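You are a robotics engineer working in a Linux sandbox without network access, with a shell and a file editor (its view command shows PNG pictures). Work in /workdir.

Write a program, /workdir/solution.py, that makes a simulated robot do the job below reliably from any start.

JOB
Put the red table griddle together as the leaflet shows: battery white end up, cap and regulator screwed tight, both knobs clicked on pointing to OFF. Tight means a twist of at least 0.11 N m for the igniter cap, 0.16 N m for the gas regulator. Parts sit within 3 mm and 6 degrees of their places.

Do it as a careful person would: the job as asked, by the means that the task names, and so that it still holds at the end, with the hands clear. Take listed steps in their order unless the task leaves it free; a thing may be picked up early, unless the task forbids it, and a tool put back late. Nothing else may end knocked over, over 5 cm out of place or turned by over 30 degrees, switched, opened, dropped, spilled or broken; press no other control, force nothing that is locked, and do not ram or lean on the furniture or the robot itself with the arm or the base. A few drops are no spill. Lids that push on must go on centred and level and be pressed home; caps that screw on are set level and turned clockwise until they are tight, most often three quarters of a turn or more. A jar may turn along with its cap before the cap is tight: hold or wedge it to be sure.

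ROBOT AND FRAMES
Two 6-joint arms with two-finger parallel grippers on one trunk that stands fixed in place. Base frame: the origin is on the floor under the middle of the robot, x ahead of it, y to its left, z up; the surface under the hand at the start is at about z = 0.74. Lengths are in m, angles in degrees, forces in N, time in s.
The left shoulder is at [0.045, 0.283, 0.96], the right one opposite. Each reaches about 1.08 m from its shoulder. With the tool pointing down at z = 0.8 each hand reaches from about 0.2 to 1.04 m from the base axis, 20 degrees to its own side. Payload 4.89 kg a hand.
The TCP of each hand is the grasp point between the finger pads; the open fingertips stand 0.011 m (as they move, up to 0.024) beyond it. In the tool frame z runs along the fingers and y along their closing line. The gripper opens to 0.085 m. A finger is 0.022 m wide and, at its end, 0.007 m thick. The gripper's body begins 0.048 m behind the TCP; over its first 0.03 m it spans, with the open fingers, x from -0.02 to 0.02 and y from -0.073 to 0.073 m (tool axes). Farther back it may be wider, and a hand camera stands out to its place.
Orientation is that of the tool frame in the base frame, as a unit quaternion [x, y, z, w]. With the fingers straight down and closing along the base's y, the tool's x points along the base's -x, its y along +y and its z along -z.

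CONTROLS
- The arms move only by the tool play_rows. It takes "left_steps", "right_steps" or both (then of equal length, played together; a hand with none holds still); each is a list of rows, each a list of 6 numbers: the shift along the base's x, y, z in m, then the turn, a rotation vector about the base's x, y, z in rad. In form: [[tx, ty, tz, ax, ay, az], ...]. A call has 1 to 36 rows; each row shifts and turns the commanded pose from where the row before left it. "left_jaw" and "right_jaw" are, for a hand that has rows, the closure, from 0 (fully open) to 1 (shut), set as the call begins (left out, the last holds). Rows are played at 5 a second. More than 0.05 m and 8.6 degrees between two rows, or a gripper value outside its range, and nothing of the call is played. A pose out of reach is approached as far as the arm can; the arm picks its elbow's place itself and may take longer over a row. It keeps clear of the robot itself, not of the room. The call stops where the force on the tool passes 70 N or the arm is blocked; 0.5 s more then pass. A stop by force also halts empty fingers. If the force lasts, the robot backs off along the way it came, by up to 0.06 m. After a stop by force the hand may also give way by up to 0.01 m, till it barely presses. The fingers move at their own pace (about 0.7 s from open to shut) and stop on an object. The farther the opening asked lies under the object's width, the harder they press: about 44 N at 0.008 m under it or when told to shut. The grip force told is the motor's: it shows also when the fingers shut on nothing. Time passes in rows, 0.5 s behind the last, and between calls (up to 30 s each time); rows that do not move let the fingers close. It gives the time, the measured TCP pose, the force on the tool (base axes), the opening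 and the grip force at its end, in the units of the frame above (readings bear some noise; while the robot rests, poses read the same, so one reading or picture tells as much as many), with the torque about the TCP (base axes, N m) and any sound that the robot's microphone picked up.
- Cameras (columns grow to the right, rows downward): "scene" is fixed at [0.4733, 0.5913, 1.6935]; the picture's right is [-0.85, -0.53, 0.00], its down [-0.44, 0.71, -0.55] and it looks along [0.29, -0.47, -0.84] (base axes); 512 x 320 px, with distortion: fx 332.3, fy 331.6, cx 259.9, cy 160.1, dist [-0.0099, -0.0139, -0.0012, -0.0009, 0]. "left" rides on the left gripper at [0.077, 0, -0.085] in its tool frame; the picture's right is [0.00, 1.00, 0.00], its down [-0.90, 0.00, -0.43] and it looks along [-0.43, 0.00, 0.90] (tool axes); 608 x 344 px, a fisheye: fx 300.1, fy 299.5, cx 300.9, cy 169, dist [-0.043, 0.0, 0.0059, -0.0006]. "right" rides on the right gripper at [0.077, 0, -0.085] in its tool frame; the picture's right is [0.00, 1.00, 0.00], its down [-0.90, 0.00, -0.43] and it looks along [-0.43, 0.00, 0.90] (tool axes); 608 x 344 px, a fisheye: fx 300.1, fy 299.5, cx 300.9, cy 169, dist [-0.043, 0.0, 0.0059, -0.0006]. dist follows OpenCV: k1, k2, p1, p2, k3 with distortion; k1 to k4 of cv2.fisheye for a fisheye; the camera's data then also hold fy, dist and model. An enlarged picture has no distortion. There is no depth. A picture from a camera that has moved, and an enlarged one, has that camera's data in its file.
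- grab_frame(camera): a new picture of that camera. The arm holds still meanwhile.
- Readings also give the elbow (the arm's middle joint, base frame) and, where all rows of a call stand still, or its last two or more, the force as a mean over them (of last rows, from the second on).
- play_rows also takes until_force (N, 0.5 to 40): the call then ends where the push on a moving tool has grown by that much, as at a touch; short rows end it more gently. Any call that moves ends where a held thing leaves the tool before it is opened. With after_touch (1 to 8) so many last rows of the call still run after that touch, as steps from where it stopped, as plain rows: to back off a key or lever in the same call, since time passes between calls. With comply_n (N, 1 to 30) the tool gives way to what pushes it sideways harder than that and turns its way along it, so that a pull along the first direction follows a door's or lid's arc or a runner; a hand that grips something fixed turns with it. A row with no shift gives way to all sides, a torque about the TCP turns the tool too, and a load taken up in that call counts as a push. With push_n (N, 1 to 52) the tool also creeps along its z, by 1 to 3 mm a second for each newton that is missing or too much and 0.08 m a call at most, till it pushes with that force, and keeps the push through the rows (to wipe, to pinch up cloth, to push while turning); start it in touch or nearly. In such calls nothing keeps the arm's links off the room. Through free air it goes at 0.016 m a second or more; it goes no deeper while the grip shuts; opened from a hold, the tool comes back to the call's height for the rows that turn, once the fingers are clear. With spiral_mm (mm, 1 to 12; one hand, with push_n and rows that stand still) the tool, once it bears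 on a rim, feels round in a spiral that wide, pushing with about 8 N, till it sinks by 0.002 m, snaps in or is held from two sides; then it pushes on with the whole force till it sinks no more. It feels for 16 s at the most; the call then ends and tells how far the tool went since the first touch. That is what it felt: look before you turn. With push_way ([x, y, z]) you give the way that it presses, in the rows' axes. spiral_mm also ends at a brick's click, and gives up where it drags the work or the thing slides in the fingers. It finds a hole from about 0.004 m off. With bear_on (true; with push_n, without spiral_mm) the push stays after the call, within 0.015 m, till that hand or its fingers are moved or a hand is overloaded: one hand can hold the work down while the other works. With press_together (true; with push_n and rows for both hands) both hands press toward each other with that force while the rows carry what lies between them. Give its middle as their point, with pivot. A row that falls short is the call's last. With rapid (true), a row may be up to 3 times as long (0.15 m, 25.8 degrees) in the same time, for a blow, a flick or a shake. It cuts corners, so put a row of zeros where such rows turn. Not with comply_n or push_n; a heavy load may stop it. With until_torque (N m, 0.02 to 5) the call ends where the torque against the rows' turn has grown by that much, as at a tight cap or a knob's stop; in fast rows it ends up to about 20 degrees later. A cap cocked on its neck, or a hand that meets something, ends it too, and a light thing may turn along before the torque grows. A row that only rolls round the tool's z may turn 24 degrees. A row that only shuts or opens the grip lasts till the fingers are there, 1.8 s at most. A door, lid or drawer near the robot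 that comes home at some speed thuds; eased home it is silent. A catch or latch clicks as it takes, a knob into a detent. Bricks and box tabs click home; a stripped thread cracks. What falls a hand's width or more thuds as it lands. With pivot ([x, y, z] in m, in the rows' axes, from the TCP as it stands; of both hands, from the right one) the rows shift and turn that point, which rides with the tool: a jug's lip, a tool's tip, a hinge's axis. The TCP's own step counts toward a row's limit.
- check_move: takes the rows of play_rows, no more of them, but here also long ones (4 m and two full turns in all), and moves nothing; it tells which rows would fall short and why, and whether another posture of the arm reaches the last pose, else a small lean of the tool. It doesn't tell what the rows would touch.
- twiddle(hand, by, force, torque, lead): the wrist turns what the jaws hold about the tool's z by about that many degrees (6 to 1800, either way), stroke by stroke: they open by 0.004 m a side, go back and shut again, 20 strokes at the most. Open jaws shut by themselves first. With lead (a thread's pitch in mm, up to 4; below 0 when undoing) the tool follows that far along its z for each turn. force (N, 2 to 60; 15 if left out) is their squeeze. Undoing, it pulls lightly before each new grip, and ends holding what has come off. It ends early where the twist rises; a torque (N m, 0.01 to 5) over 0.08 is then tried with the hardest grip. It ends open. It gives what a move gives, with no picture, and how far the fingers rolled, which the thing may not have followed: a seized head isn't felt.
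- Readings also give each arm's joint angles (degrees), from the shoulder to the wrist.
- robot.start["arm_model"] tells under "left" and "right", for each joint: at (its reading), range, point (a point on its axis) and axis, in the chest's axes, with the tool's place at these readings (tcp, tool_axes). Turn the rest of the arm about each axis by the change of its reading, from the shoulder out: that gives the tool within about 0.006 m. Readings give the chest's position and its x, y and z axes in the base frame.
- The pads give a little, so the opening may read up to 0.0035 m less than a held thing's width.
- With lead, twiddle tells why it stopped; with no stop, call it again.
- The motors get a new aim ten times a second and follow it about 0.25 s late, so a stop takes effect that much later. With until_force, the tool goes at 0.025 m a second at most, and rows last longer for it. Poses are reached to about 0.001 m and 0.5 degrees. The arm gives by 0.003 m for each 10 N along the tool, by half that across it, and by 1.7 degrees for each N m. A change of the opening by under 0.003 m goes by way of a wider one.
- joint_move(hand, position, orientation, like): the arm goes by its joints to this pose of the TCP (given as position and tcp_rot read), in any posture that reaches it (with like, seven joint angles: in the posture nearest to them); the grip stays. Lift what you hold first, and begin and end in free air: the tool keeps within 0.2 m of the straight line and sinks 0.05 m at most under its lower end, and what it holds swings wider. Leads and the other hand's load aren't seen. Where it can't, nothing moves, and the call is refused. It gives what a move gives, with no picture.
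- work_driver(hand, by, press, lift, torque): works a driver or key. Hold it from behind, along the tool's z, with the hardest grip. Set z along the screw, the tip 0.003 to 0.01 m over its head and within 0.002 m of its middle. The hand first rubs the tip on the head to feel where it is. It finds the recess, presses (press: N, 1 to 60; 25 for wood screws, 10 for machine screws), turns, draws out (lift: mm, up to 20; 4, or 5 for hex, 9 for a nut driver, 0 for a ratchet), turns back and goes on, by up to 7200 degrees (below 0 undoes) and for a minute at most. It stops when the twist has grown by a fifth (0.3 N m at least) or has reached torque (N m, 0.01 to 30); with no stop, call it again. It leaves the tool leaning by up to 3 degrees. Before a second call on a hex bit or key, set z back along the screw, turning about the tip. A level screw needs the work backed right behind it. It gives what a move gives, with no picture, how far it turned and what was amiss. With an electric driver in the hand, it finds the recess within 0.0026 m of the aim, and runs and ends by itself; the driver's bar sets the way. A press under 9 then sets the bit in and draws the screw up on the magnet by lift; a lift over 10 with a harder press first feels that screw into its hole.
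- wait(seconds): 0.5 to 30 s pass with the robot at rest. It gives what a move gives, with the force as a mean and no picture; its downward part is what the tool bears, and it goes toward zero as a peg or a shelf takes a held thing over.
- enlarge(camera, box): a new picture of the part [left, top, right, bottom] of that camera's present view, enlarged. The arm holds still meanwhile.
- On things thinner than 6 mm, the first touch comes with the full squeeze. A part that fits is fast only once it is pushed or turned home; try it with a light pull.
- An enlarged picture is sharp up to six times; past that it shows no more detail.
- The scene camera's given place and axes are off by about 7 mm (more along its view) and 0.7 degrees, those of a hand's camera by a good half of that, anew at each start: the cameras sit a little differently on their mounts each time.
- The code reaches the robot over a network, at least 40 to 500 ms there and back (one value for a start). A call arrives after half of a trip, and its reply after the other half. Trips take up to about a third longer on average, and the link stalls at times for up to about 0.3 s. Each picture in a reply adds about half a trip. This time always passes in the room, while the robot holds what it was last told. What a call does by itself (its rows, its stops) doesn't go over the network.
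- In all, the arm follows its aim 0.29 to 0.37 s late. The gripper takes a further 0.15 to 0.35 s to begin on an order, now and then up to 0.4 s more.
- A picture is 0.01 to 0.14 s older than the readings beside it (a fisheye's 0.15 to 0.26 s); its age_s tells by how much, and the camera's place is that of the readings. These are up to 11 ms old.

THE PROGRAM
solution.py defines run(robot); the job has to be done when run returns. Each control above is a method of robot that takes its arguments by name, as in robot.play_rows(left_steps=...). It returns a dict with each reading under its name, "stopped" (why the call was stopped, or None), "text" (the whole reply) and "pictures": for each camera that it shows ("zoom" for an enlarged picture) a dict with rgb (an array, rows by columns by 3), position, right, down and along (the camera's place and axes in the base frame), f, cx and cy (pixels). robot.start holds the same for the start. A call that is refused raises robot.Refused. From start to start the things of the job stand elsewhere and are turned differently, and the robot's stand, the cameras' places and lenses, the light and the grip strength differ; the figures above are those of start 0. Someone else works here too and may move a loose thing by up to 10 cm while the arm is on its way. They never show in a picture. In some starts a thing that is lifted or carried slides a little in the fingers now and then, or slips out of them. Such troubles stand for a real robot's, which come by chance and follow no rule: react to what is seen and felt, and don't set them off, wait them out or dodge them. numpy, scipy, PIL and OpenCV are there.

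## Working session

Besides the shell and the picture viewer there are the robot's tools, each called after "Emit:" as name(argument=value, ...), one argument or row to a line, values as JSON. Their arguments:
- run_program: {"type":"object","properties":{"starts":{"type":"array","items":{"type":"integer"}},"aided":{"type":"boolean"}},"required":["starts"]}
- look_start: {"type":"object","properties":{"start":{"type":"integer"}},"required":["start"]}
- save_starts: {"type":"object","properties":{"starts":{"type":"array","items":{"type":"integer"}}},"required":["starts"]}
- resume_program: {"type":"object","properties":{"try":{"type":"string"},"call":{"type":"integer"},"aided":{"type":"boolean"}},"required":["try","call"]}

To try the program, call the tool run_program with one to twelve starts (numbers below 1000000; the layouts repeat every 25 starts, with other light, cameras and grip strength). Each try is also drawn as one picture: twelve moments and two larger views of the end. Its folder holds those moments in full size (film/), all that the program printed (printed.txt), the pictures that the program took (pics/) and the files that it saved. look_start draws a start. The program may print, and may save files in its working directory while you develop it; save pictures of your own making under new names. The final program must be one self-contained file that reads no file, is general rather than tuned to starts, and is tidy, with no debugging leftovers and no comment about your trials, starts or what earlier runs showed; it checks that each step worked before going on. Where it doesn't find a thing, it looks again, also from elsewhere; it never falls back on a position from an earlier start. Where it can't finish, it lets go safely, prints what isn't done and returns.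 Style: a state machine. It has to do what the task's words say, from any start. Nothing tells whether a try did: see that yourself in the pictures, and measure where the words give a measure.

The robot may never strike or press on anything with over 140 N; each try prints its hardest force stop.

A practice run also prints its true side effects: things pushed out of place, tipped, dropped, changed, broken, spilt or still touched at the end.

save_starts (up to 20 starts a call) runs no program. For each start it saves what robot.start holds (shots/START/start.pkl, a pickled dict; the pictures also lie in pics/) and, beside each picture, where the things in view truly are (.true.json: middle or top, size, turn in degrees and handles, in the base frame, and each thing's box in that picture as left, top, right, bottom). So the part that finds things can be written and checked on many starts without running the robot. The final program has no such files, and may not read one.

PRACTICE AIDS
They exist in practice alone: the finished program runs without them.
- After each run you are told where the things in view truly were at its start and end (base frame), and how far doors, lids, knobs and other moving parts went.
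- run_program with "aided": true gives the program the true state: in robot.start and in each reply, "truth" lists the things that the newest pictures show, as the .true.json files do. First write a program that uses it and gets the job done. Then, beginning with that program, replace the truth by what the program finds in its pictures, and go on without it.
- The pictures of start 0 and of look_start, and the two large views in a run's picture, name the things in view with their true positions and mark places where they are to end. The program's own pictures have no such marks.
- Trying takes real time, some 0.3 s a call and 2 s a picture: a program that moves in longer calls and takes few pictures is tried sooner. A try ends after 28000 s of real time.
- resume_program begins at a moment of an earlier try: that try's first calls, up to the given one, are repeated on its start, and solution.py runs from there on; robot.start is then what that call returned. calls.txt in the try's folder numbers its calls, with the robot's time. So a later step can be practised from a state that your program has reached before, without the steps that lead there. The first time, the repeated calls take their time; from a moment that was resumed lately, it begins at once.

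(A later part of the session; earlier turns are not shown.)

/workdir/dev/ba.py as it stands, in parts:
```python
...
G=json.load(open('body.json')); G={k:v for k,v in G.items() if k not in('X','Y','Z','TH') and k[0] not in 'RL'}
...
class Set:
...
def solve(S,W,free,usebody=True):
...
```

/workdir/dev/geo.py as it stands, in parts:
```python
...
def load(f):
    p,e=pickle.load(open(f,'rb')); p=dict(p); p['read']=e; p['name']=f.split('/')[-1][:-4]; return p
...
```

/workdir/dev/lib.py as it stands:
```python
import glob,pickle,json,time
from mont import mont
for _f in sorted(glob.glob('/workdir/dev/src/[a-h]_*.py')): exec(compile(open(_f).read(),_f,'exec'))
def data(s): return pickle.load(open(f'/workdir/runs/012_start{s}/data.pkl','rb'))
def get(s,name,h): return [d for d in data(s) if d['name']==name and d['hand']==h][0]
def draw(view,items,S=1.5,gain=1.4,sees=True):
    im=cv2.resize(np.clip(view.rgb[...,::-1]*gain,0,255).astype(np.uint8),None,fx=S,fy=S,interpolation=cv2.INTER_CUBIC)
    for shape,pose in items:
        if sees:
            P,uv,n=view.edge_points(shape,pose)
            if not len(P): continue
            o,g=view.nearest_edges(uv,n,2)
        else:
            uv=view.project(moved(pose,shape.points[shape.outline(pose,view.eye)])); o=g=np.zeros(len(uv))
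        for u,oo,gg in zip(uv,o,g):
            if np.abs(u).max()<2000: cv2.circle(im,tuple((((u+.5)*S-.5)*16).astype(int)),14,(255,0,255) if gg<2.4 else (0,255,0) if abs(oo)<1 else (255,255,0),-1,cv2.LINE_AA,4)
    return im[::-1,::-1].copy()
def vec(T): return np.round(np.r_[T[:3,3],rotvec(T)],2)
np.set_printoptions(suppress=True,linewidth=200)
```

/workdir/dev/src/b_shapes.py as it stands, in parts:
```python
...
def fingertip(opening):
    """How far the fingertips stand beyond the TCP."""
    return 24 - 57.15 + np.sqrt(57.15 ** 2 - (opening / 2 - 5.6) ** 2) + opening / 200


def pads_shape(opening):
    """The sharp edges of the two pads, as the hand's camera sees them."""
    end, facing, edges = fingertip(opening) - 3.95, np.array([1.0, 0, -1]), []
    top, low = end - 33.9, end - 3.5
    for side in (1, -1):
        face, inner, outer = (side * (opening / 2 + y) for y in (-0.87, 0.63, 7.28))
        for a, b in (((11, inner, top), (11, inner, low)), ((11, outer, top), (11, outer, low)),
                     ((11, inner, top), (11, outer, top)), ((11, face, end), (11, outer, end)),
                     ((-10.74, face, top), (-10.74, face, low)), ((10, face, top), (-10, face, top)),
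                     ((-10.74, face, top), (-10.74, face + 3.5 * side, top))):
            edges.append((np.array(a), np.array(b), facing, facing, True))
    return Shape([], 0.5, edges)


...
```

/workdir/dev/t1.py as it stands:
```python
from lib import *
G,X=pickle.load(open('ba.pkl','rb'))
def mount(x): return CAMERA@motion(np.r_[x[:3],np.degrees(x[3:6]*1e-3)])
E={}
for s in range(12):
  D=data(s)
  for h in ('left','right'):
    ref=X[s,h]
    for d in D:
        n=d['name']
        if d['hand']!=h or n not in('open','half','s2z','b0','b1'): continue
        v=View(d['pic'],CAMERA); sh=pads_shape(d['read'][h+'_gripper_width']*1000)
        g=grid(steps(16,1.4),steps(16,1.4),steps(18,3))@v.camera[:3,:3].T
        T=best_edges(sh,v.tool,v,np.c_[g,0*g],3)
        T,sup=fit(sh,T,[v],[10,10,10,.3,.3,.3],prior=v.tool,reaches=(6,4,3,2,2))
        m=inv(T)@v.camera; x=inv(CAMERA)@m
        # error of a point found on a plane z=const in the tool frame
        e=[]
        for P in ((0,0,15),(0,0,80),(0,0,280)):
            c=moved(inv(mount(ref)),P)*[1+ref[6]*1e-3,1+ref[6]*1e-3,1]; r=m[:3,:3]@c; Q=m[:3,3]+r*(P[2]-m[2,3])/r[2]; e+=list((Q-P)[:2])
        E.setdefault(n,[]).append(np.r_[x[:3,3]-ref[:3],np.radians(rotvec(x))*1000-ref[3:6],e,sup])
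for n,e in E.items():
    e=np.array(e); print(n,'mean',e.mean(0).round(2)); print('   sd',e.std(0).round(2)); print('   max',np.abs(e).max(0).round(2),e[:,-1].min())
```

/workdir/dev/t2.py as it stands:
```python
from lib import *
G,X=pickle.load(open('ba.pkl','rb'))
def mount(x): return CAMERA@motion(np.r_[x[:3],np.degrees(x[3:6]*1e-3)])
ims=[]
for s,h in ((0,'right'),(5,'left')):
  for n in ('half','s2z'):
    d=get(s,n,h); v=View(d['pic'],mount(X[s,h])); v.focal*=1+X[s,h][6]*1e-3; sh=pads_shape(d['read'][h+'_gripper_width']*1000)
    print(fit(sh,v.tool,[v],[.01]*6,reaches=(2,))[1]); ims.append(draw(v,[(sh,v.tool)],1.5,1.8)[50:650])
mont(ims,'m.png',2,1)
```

View /workdir/dev/m.png

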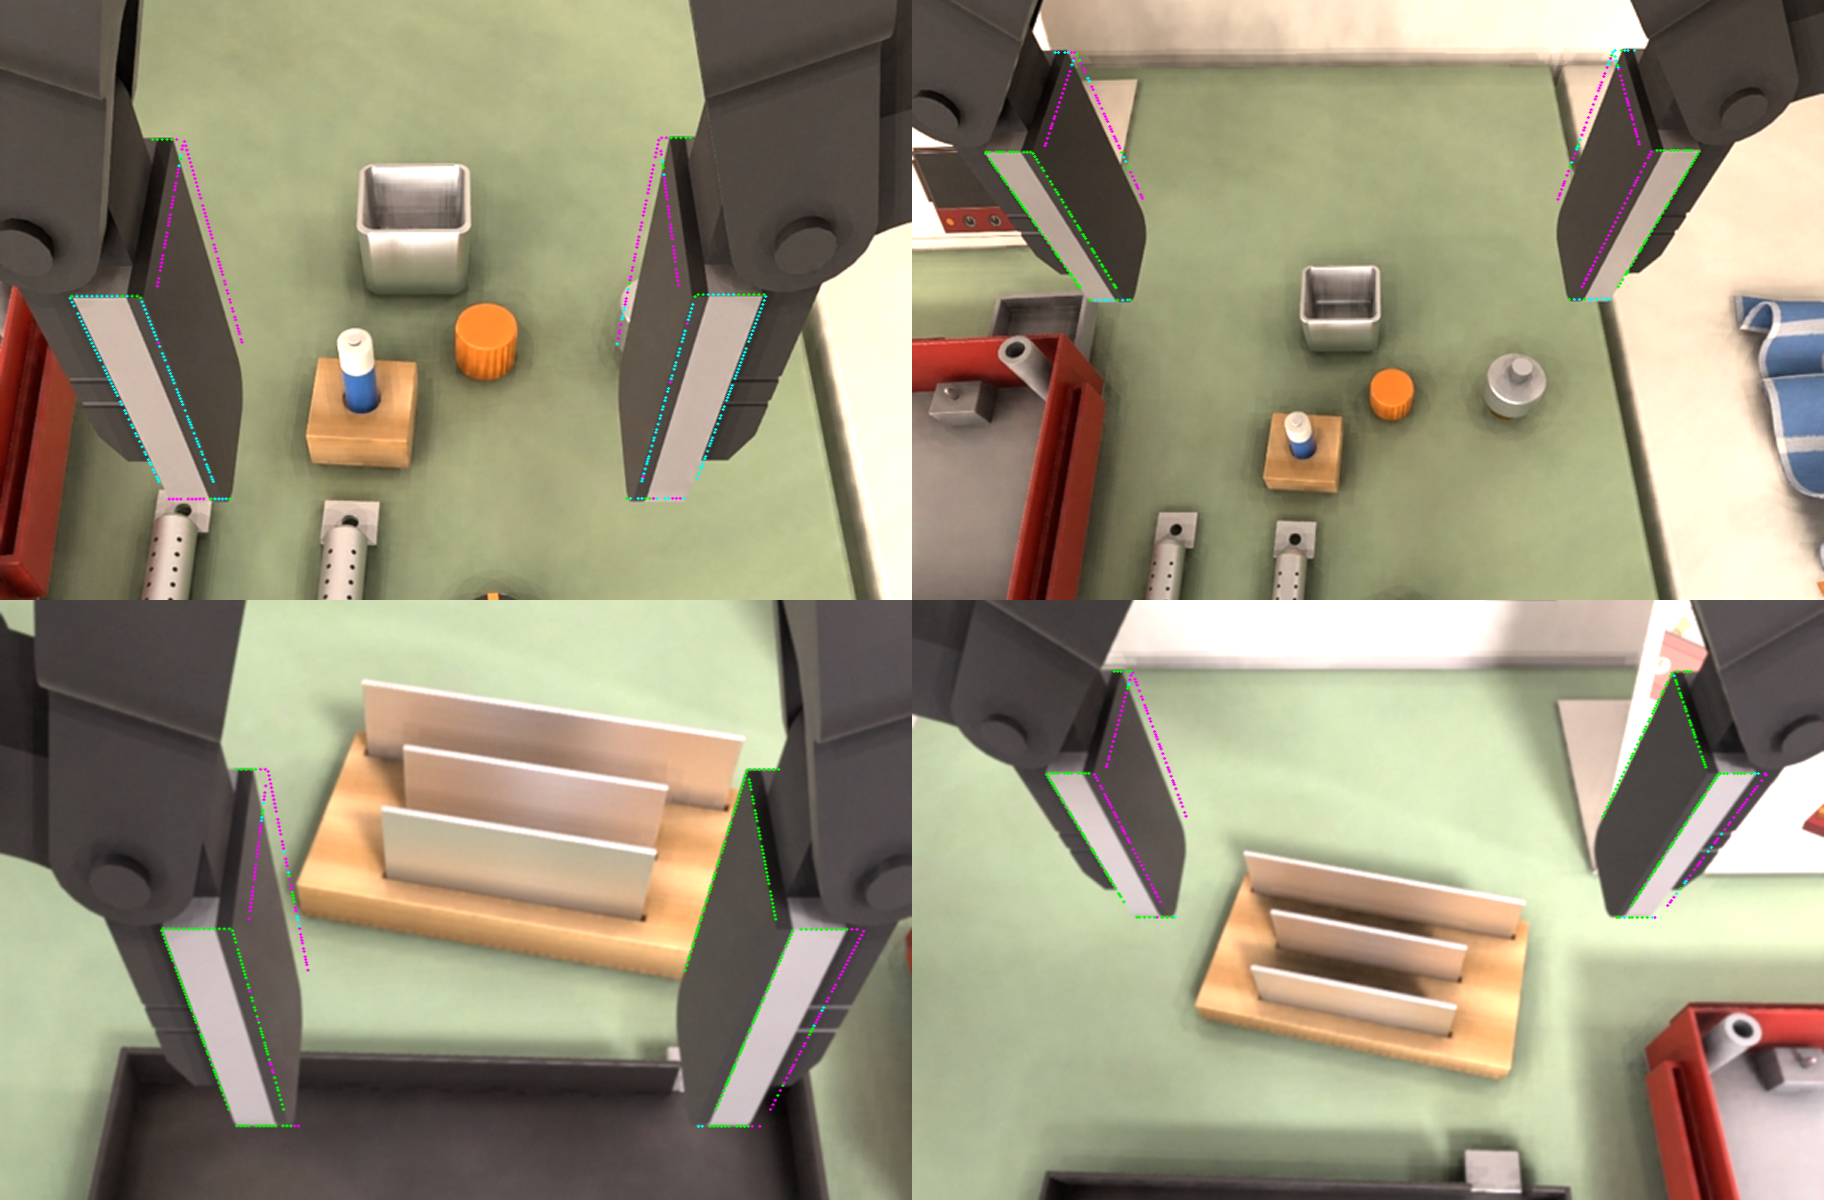

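```bash
cd /workdir/dev && cat > ba2.py <<'E'
import ba
from ba import *
G0,X=pickle.load(open('ba.pkl','rb')); G.update(G0); G.update(Pm=5.6,Pk=0.3,Pzt=-13.6,Pze=20.4,Py0=0,Py1=1.3,Py2=7.95,Pxf=-11,Pw=0)
full=ba.pads; FAR=[False]
def pads(p,m,w):
    m=full(p,m,w)
    if not FAR[0]:
        k=[i for i in range(14) if i%7<4]; m.N=[n for n in m.N if n in 'abte']; m.P=[m.P[i] for i in k]; m.T=[m.T[i] for i in k]
    return m
ba.pads=pads
S=[Set(st,h) for st in range(12) for h in('left','right')]
for s in S: s.sd[35:]=1.0
solve(S,7,[],False); solve(S,4,[],False); solve(S,3,[],False)
for s in S: print(s.name,s.x[:6].round(1),s.x[35:].round(2),[round(w,1) for _,w in s.P],np.median(np.abs(s.e)).round(2),len(s.e))
for s in S: s.sd[35:]=.2; s.x[7:11]=X[s.name][7:11]
P=[k for k in G if k[0]=='P' and k not in('Pm','Py0','Pxf')]
solve(S,6,[]); solve(S,4,P); solve(S,3,P); solve(S,2,P)
FAR[0]=True; G['Py0']=G['Py1']-1.5; P+=['Py0','Pxf']
solve(S,5,['Py0','Pxf']); solve(S,3,P); solve(S,2,P)
free=[k for k in G if k not in('pz','cx0','Pm','py','px')]
solve(S,2,free)
for s in S: print(s.name,s.x[:11].round(1),'view noise',s.x[11:35].reshape(4,6).std(0).round(2),s.x[35:].round(2),np.median(np.abs(s.e)).round(2),sum(i>3 for i,_ in s.tag))
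print('mean',np.mean([s.x[:11] for s in S],0).round(2),'sd',np.std([s.x[:11] for s in S],0).round(2))
pickle.dump((G,{s.name:s.x for s in S}),open('ba2.pkl','wb'))
E
time python3 ba2.py
```

```text
(0, 'left') [ -2.2  -0.4   3.  -12.3  -6.2   1.4] [-0.75 -1.54 -1.07 -1.07 -1.01] [85.2, 51.2, 85.5, 85.5, 85.5] 0.26 637
(0, 'right') [-4.1 -3.4  0.  -8.8  4.5  0.3] [-1.36 -1.72 -0.96 -0.95 -0.95] [85.3, 51.1, 84.9, 84.9, 84.9] 0.19 711
(1, 'left') [ -4.6  -5.7   2.2 -13.8  -6.7  -0.9] [-1.32 -1.44 -1.17 -1.23 -1.14] [85.4, 50.9, 85.3, 85.3, 85.3] 0.29 691
(1, 'right') [ 1.2 -0.5 -0.9 -6.8  6.9 -9.3] [-0.98 -1.58 -1.07 -1.11 -1.04] [85.3, 51.1, 85.3, 85.3, 85.3] 0.22 686
(2, 'left') [ 1.  -1.6 -2.  -8.6  5.3  7.9] [-1.05 -1.67 -0.74 -0.77 -0.75] [85.2, 51.2, 84.9, 84.9, 84.9] 0.23 661
(2, 'right') [-2.3 -0.6  0.2 -9.  -4.9  6.6] [-1.21 -2.04 -1.23 -1.26 -1.24] [85.3, 51.5, 85.3, 85.3, 85.3] 0.2 695
(3, 'left') [  0.8  -0.   -5.1 -13.9  -0.3   0.1] [-0.98 -1.74 -0.88 -0.87 -0.85] [85.2, 51.3, 85.1, 85.1, 85.1] 0.27 661
(3, 'right') [ -0.4  -2.5  -2.8 -13.7   4.9  -5. ] [-1.2  -1.78 -1.08 -1.08 -1.12] [85.2, 51.2, 85.1, 85.1, 85.1] 0.17 680
(4, 'left') [ -1.2   2.9  -2.5 -10.1   5.5  -0.3] [-0.73 -1.47 -0.77 -0.75 -0.78] [85.1, 51.2, 85.1, 85.1, 85.1] 0.26 681
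(4, 'right') [-4.1  1.   3.7 -8.  -5.7 -3.2] [-0.9  -1.69 -1.07 -1.08 -1.05] [85.1, 51.2, 85.2, 85.2, 85.2] 0.2 718
(5, 'left') [  7.3  -1.1  -2.3 -10.5 -11.6  19.9] [0.51 0.5  0.74 0.69 0.7 ] [85.2, 51.3, 85.0, 85.0, 85.0] 0.3 580
(5, 'right') [  4.   -1.3  -5.  -15.9  -1.8  -0.5] [-0.81 -1.44 -0.85 -0.83 -0.79] [85.2, 51.1, 85.2, 85.2, 85.2] 0.21 620
(6, 'left') [ 0.  -1.7  1.  -9.4 -4.6  1.5] [-1.02 -1.61 -1.01 -1.03 -0.94] [85.1, 51.1, 85.1, 85.1, 85.1] 0.17 685
(6, 'right') [-1.5 -2.  -4.7 -1.7  1.4 -3.4] [-0.78 -1.65 -0.86 -0.89 -0.97] [85.1, 51.2, 85.1, 85.1, 85.1] 0.23 674
(7, 'left') [ 1.7  0.6 -9.6 -0.6 -1.4 -5.1] [-0.82 -1.34 -0.79 -0.79 -0.72] [85.0, 50.9, 85.0, 85.0, 85.0] 0.25 675
(7, 'right') [-1.2  1.7 -2.9 -8.7  7.4  4.7] [-0.76 -1.32 -0.95 -0.98 -0.97] [85.1, 50.9, 85.2, 85.2, 85.2] 0.23 645
(8, 'left') [ -3.6  -6.1   1.6 -16.3   3.8   0.4] [-1.27 -1.7  -1.27 -1.31 -1.23] [85.2, 51.1, 85.2, 85.2, 85.2] 0.17 722
(8, 'right') [ 6.1 -5.6  7.8 -6.7 -3.4 -0.7] [-0.89 -1.58 -0.98 -1.03 -1.05] [85.3, 51.2, 85.3, 85.3, 85.3] 0.25 646
(9, 'left') [  3.   -5.    7.4 -12.   -3.4  -4.6] [-0.85 -1.61 -0.95 -0.91 -0.94] [85.0, 51.2, 85.1, 85.1, 85.1] 0.24 645
(9, 'right') [-3.  -1.4  1.4 -8.2  3.1 -6.4] [-1.12 -1.7  -0.88 -0.94 -0.91] [85.4, 51.3, 85.2, 85.2, 85.2] 0.19 623
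(10, 'left') [-0.4 -1.9  0.2 -5.9  4.3 -0.5] [-0.96 -1.6  -0.8  -0.8  -0.74] [85.3, 51.2, 85.1, 85.1, 85.1] 0.27 660
(10, 'right') [ 2.6 -1.9  1.6 -8.7  1.5  2.1] [-0.63 -1.42 -1.04 -1.09 -1.12] [85.0, 51.0, 85.3, 85.3, 85.3] 0.21 659
(11, 'left') [  1.1  -0.9   0.4 -16.1   4.4  -4.2] [-0.83 -1.54 -0.81 -0.82 -0.81] [85.0, 51.1, 85.0, 85.0, 85.0] 0.2 680
(11, 'right') [ 1.  -1.5  8.7 -7.4  2.7 -1.8] [-0.82 -1.41 -0.9  -0.93 -0.95] [85.3, 51.1, 85.3, 85.3, 85.3] 0.24 652
Pk=0.40(0.05)  Pzt=-13.76(0.24)  Pze=20.27(0.26)  Py1=0.06(0.05)  Py2=6.73(0.05)  Pw=-0.04(0.07)
Pk=0.41(0.05)  Pzt=-13.82(0.24)  Pze=20.20(0.27)  Py1=0.05(0.05)  Py2=6.71(0.05)  Pw=-0.06(0.08)
Pk=0.41(0.05)  Pzt=-13.84(0.24)  Pze=20.16(0.27)  Py1=0.05(0.05)  Py2=6.71(0.05)  Pw=-0.08(0.08)
Py0=-1.40(0.01)  Pxf=-10.78(0.01)
Pk=0.44(0.05)  Pzt=-13.83(0.24)  Pze=20.18(0.27)  Py1=0.05(0.05)  Py2=6.71(0.05)  Pw=-0.05(0.08)  Py0=-1.39(0.06)  Pxf=-10.81(0.03)
Pk=0.44(0.05)  Pzt=-13.85(0.24)  Pze=20.14(0.27)  Py1=0.05(0.05)  Py2=6.71(0.05)  Pw=-0.07(0.08)  Py0=-1.37(0.06)  Pxf=-10.81(0.03)
a=89.98(0.02)  b=139.83(0.02)  h=69.46(0.03)  t=2.91(0.02)  pf=-169.28(0.02)  ph=46.07(0.04)  zb=11.63(0.06)  zf=16.41(0.05)  pr=9.12(0.01)  pri=4.78(0.02)  nx=71.82(0.02)  ny=59.97(0.02)  bx=11.20(0.03)  by=14.09(0.03)  bz=33.55(0.04)  nz=42.61(0.06)  nrF=3.93(0.06)  nrB=1.24(0.06)  ntF=2.57(0.03)  ntB=1.21(0.05)  dx=-132.97(0.02)  dy=43.01(0.02)  dz=47.92(0.04)  dr=19.36(0.01)  sz=58.71(0.08)  sr=2.59(0.02)  st=2.54(0.03)  s0=143.41(0.03)  s1=147.76(0.03)  s2=150.74(0.03)  sx=64.99(0.07)  sxi=60.89(0.07)  sh=55.13(0.06)  sl=29.42(0.18)  ky=27.89(0.31)  kx=-132.90(0.03)  ey=110.02(0.02)  ez=57.97(0.05)  er=9.88(0.02)  eri=7.30(0.02)  gx=-132.97(0.03)  gy=-109.97(0.03)  gz=61.21(0.08)  gt=4.72(0.04)  gr=4.85(0.04)  hz=49.80(0.06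)  hr=11.38(0.02)  cx=145.69(0.09)  cy0=-132.60(0.09)  cy1=-71.80(0.08)  cz=37.50(0.09)  ct=4.06(0.07)  Pk=0.44(0.05)  Pzt=-13.83(0.24)  Pze=20.16(0.27)  Py0=-1.36(0.06)  Py1=0.05(0.05)  Py2=6.71(0.05)  Pxf=-10.81(0.03)  Pw=-0.07(0.08)
(0, 'left') [ -2.4   1.2   2.8  -2.7  -4.7   0.6  -0.7 851.8  75.9 740.9   3.2] view noise [0.11 0.06 0.16 0.17 0.28 0.17] [ 0.14  0.09 -0.12 -0.13 -0.08] 0.27 734
(0, 'right') [ -4.   -1.9  -0.4   0.1   4.8   0.5  -0.2 852.6  78.1 740.1   3.2] view noise [0.1  0.02 0.06 0.28 0.3  0.31] [-0.26 -0.07  0.11  0.12  0.15] 0.2 820
(1, 'left') [ -4.5  -4.1   1.8  -3.6  -7.3  -0.7  -2.8 866.7  88.8 740.7  -1.7] view noise [0.06 0.09 0.11 0.21 0.24 0.58] [-0.13  0.3  -0.08 -0.05 -0.04] 0.22 784
(1, 'right') [  1.2   1.   -1.2   1.6   6.9  -9.3  -0.3 868.   87.3 740.   -1.8] view noise [0.08 0.17 0.08 0.26 0.52 0.64] [ 0.03  0.03 -0.07 -0.09 -0.04] 0.2 805
(2, 'left') [  0.8  -0.   -2.2   1.    6.4   7.6  -0.6 888.1  84.4 740.7   1.6] view noise [0.2  0.09 0.21 0.22 0.35 0.32] [-0.15 -0.13  0.12  0.09  0.1 ] 0.18 777
(2, 'right') [ -2.2   0.9  -0.3  -0.5  -5.2   6.9  -1.7 885.2  84.2 740.    1.6] view noise [0.13 0.22 0.13 0.24 0.45 2.24] [-0.   -0.3  -0.03 -0.05  0.02] 0.19 818
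(3, 'left') [  0.6   1.6  -5.1  -4.7   0.6  -0.5  -1.7 870.1 102.1 740.7   2.9] view noise [0.1  0.04 0.05 0.14 0.28 0.41] [-0.03 -0.11  0.04  0.04  0.08] 0.26 784
(3, 'right') [ -0.4  -1.   -3.2  -4.6   5.2  -5.   -0.9 869.9 100.  740.2   2.8] view noise [0.1  0.03 0.16 0.39 0.54 0.37] [-0.1  -0.14 -0.01 -0.02  0.02] 0.17 821
(4, 'left') [ -1.3   4.3  -2.3  -2.3   6.4  -0.7  -0.6 790.   79.3 740.4   3.1] view noise [0.06 0.17 0.06 0.31 0.22 0.22] [ 0.06 -0.07  0.03  0.05  0.06] 0.19 784
(4, 'right') [ -3.7   2.2   3.4  -1.2  -8.6  -2.3   1.5 791.7  78.4 739.6   3.1] view noise [0.04 0.14 0.05 0.69 0.56 0.59] [ 0.12 -0.09 -0.03 -0.04 -0.03] 0.19 841
(5, 'left') [  5.2   1.    0.4  -5.    0.5  -1.4  -1.6 812.5  91.8 739.9  -0.8] view noise [0.32 0.43 0.03 1.29 0.5  1.68] [-0.05  0.41  0.13  0.12  0.16] 0.29 814
(5, 'right') [  3.8   0.1  -4.9  -8.7  -1.4  -0.9  -0.  810.   93.6 739.6  -0.8] view noise [0.12 0.15 0.15 0.1  0.44 0.85] [0.04 0.09 0.03 0.03 0.07] 0.3 726
(6, 'left') [  0.   -0.2   0.7  -0.9  -4.7   1.6  -1.  894.1  76.7 740.5   0.9] view noise [0.07 0.09 0.08 0.13 0.39 0.39] [ 0.04  0.04  0.02 -0.    0.02] 0.19 800
(6, 'right') [ -1.4  -0.4  -4.7   7.6   1.   -3.2  -1.8 894.8  78.4 740.5   0.9] view noise [0.1  0.07 0.18 0.19 0.39 0.08] [ 0.11 -0.11  0.03  0.02  0.03] 0.21 801
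(7, 'left') [  1.5   2.1  -9.3   6.7   0.1  -5.5  -0.5 823.9  91.8 740.   -0.6] view noise [0.19 0.06 0.24 0.19 0.46 0.81] [0.04 0.16 0.01 0.01 0.04] 0.21 797
(7, 'right') [ -1.    3.   -3.1  -1.9   5.6   5.8   3.1 821.4  93.3 739.5  -0.9] view noise [0.27 0.25 0.12 0.62 0.37 1.12] [ 0.11  0.11 -0.07 -0.08 -0.04] 0.24 778
(8, 'left') [ -3.4  -4.5   0.8  -6.7   2.6   1.1  -0.8 802.3  78.9 740.5  -6.2] view noise [0.24 0.17 0.06 0.63 0.66 0.99] [-0.01  0.07 -0.05 -0.06 -0.04] 0.18 840
(8, 'right') [  6.   -4.1   7.3   1.7  -3.2  -0.8  -0.2 803.1  76.3 739.6  -6.3] view noise [0.32 0.1  0.21 0.42 1.45 0.82] [ 0.03 -0.04 -0.06 -0.09 -0.03] 0.28 759
(9, 'left') [  3.   -3.2   6.9  -1.   -3.8  -4.5  -2.2 813.3 104.5 740.9  -1.9] view noise [0.14 0.06 0.11 0.34 0.48 0.38] [ 0.06 -0.11 -0.04 -0.03 -0.  ] 0.18 746
(9, 'right') [ -2.6   0.    1.1   0.1   1.   -5.2   0.7 810.4 104.4 740.   -1.9] view noise [0.14 0.13 0.05 0.3  0.39 0.35] [-0.16 -0.17  0.03  0.02  0.05] 0.18 739
(10, 'left') [ -0.6  -0.1   0.2   4.5   5.9  -1.1  -2.2 879.6  80.2 740.7  -7.3] view noise [0.05 0.04 0.04 0.23 0.12 0.33] [-0.12 -0.03  0.04  0.05  0.1 ] 0.23 773
(10, 'right') [  2.6  -0.3   1.3   0.5   1.2   2.3  -0.3 881.2  80.8 740.3  -7.4] view noise [0.11 0.12 0.17 0.25 0.13 0.38] [ 0.23  0.07 -0.15 -0.18 -0.13] 0.19 779
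(11, 'left') [  0.7   0.5   0.   -9.    7.4  -5.4   3.2 824.2  81.  739.6  -0.8] view noise [0.09 0.33 0.14 0.9  0.23 0.52] [ 0.01 -0.04  0.03  0.01  0.05] 0.19 786
(11, 'right') [  1.1  -0.1   8.4   0.4   2.   -1.5   0.4 825.4  82.7 739.8  -1. ] view noise [0.15 0.14 0.04 0.35 0.38 0.29] [ 0.02  0.04 -0.05 -0.07 -0.03] 0.28 752
mean [ -0.04  -0.08  -0.06  -1.19   0.77  -0.9   -0.46 842.93  86.37 740.19  -0.67] sd [ 2.77  2.17  4.02  4.07  4.69  3.93  1.45 34.67  9.08  0.45  3.25]
real	2m3.444s
user	2m7.305s
sys	0m3.770s
```

```bash
cd /workdir/dev && python3 - <<'E'
s=open('src/b_shapes.py').read()
s=s.replace("fingertip(opening) - 3.95","fingertip(opening) - 3.84").replace("end - 33.9","end - 34").replace("(-0.87, 0.63, 7.28)","(-1.41, 0, 6.66)").replace("-10.74","-10.81")
open('src/b_shapes.py','w').write(s)
s=open('t1.py').read()
s=s.replace("ba.pkl","ba2.pkl").replace("[10,10,10,.3,.3,.3]","[10,10,10,1,1,1]").replace("('open','half','s2z','b0','b1')","('open','half','s2z')")
open('t1.py','w').write(s)
E
time python3 t1.py
```

```text
open mean [ 0.14  0.98  2.49 -1.16  0.26  0.54 -0.72  0.15 -1.34  0.18 -2.05  0.28  0.61]
   sd [0.5  0.28 0.72 2.29 3.96 3.25 0.23 0.36 0.43 0.48 0.9  1.03 0.07]
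   max [ 1.1   1.45  3.38  5.87  7.13 11.07  1.16  0.79  2.05  1.02  3.66  2.83  0.72] 0.4639175257731959
half mean [ 0.82  0.04  0.35 -0.41 -0.25  0.21 -0.    0.72 -0.11  0.73 -0.3   0.72  0.5 ]
   sd [2.14 1.9  5.23 5.33 6.08 9.08 1.26 1.62 2.45 1.58 4.01 1.58 0.08]
   max [ 5.77  4.24  9.46 18.   14.24 25.24  3.01  3.42  4.61  3.46  9.08  3.36  0.63] 0.3701149425287356
s2z mean [ 0.3   1.07  2.78 -1.09 -1.61  2.74 -0.73  0.04 -1.41  0.02 -2.17 -0.04  0.57]
   sd [0.49 0.17 0.3  2.54 3.48 4.91 0.36 0.2  0.49 0.34 1.   0.93 0.07]
   max [ 1.21  1.38  3.33  7.21  7.69 16.89  1.02  0.68  1.93  0.97  3.3   1.83  0.69] 0.450402144772118
real	1m29.093s
user	1m22.411s
sys	0m7.232s
```

```bash
cd /workdir/dev && sed -i 's/ba.pkl/ba2.pkl/' t2.py && python3 t2.py; sed -n '/^def fingertip/,/^def hand_shape/p' src/b_shapes.py
```

```text
0.6095238095238096
0.5552238805970149
0.1880952380952381
0.5309734513274337
def fingertip(opening):
    """How far the fingertips stand beyond the TCP."""
    return 24 - 57.15 + np.sqrt(57.15 ** 2 - (opening / 2 - 5.6) ** 2) + opening / 200


def pads_shape(opening):
    """The sharp edges of the two pads, as the hand's camera sees them."""
    end, facing, edges = fingertip(opening) - 3.84, np.array([1.0, 0, -1]), []
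    top, low = end - 34, end - 3.5
    for side in (1, -1):
        face, inner, outer = (side * (opening / 2 + y) for y in (-1.41, 0, 6.66))
        for a, b in (((11, inner, top), (11, inner, low)), ((11, outer, top), (11, outer, low)),
                     ((11, inner, top), (11, outer, top)), ((11, face, end), (11, outer, end)),
                     ((-10.81, face, top), (-10.81, face, low)), ((10, face, top), (-10, face, top)),
                     ((-10.81, face, top), (-10.81, face + 3.5 * side, top))):
            edges.append((np.array(a), np.array(b), facing, facing, True))
    return Shape([], 0.5, edges)


def hand_shape(opening):
```

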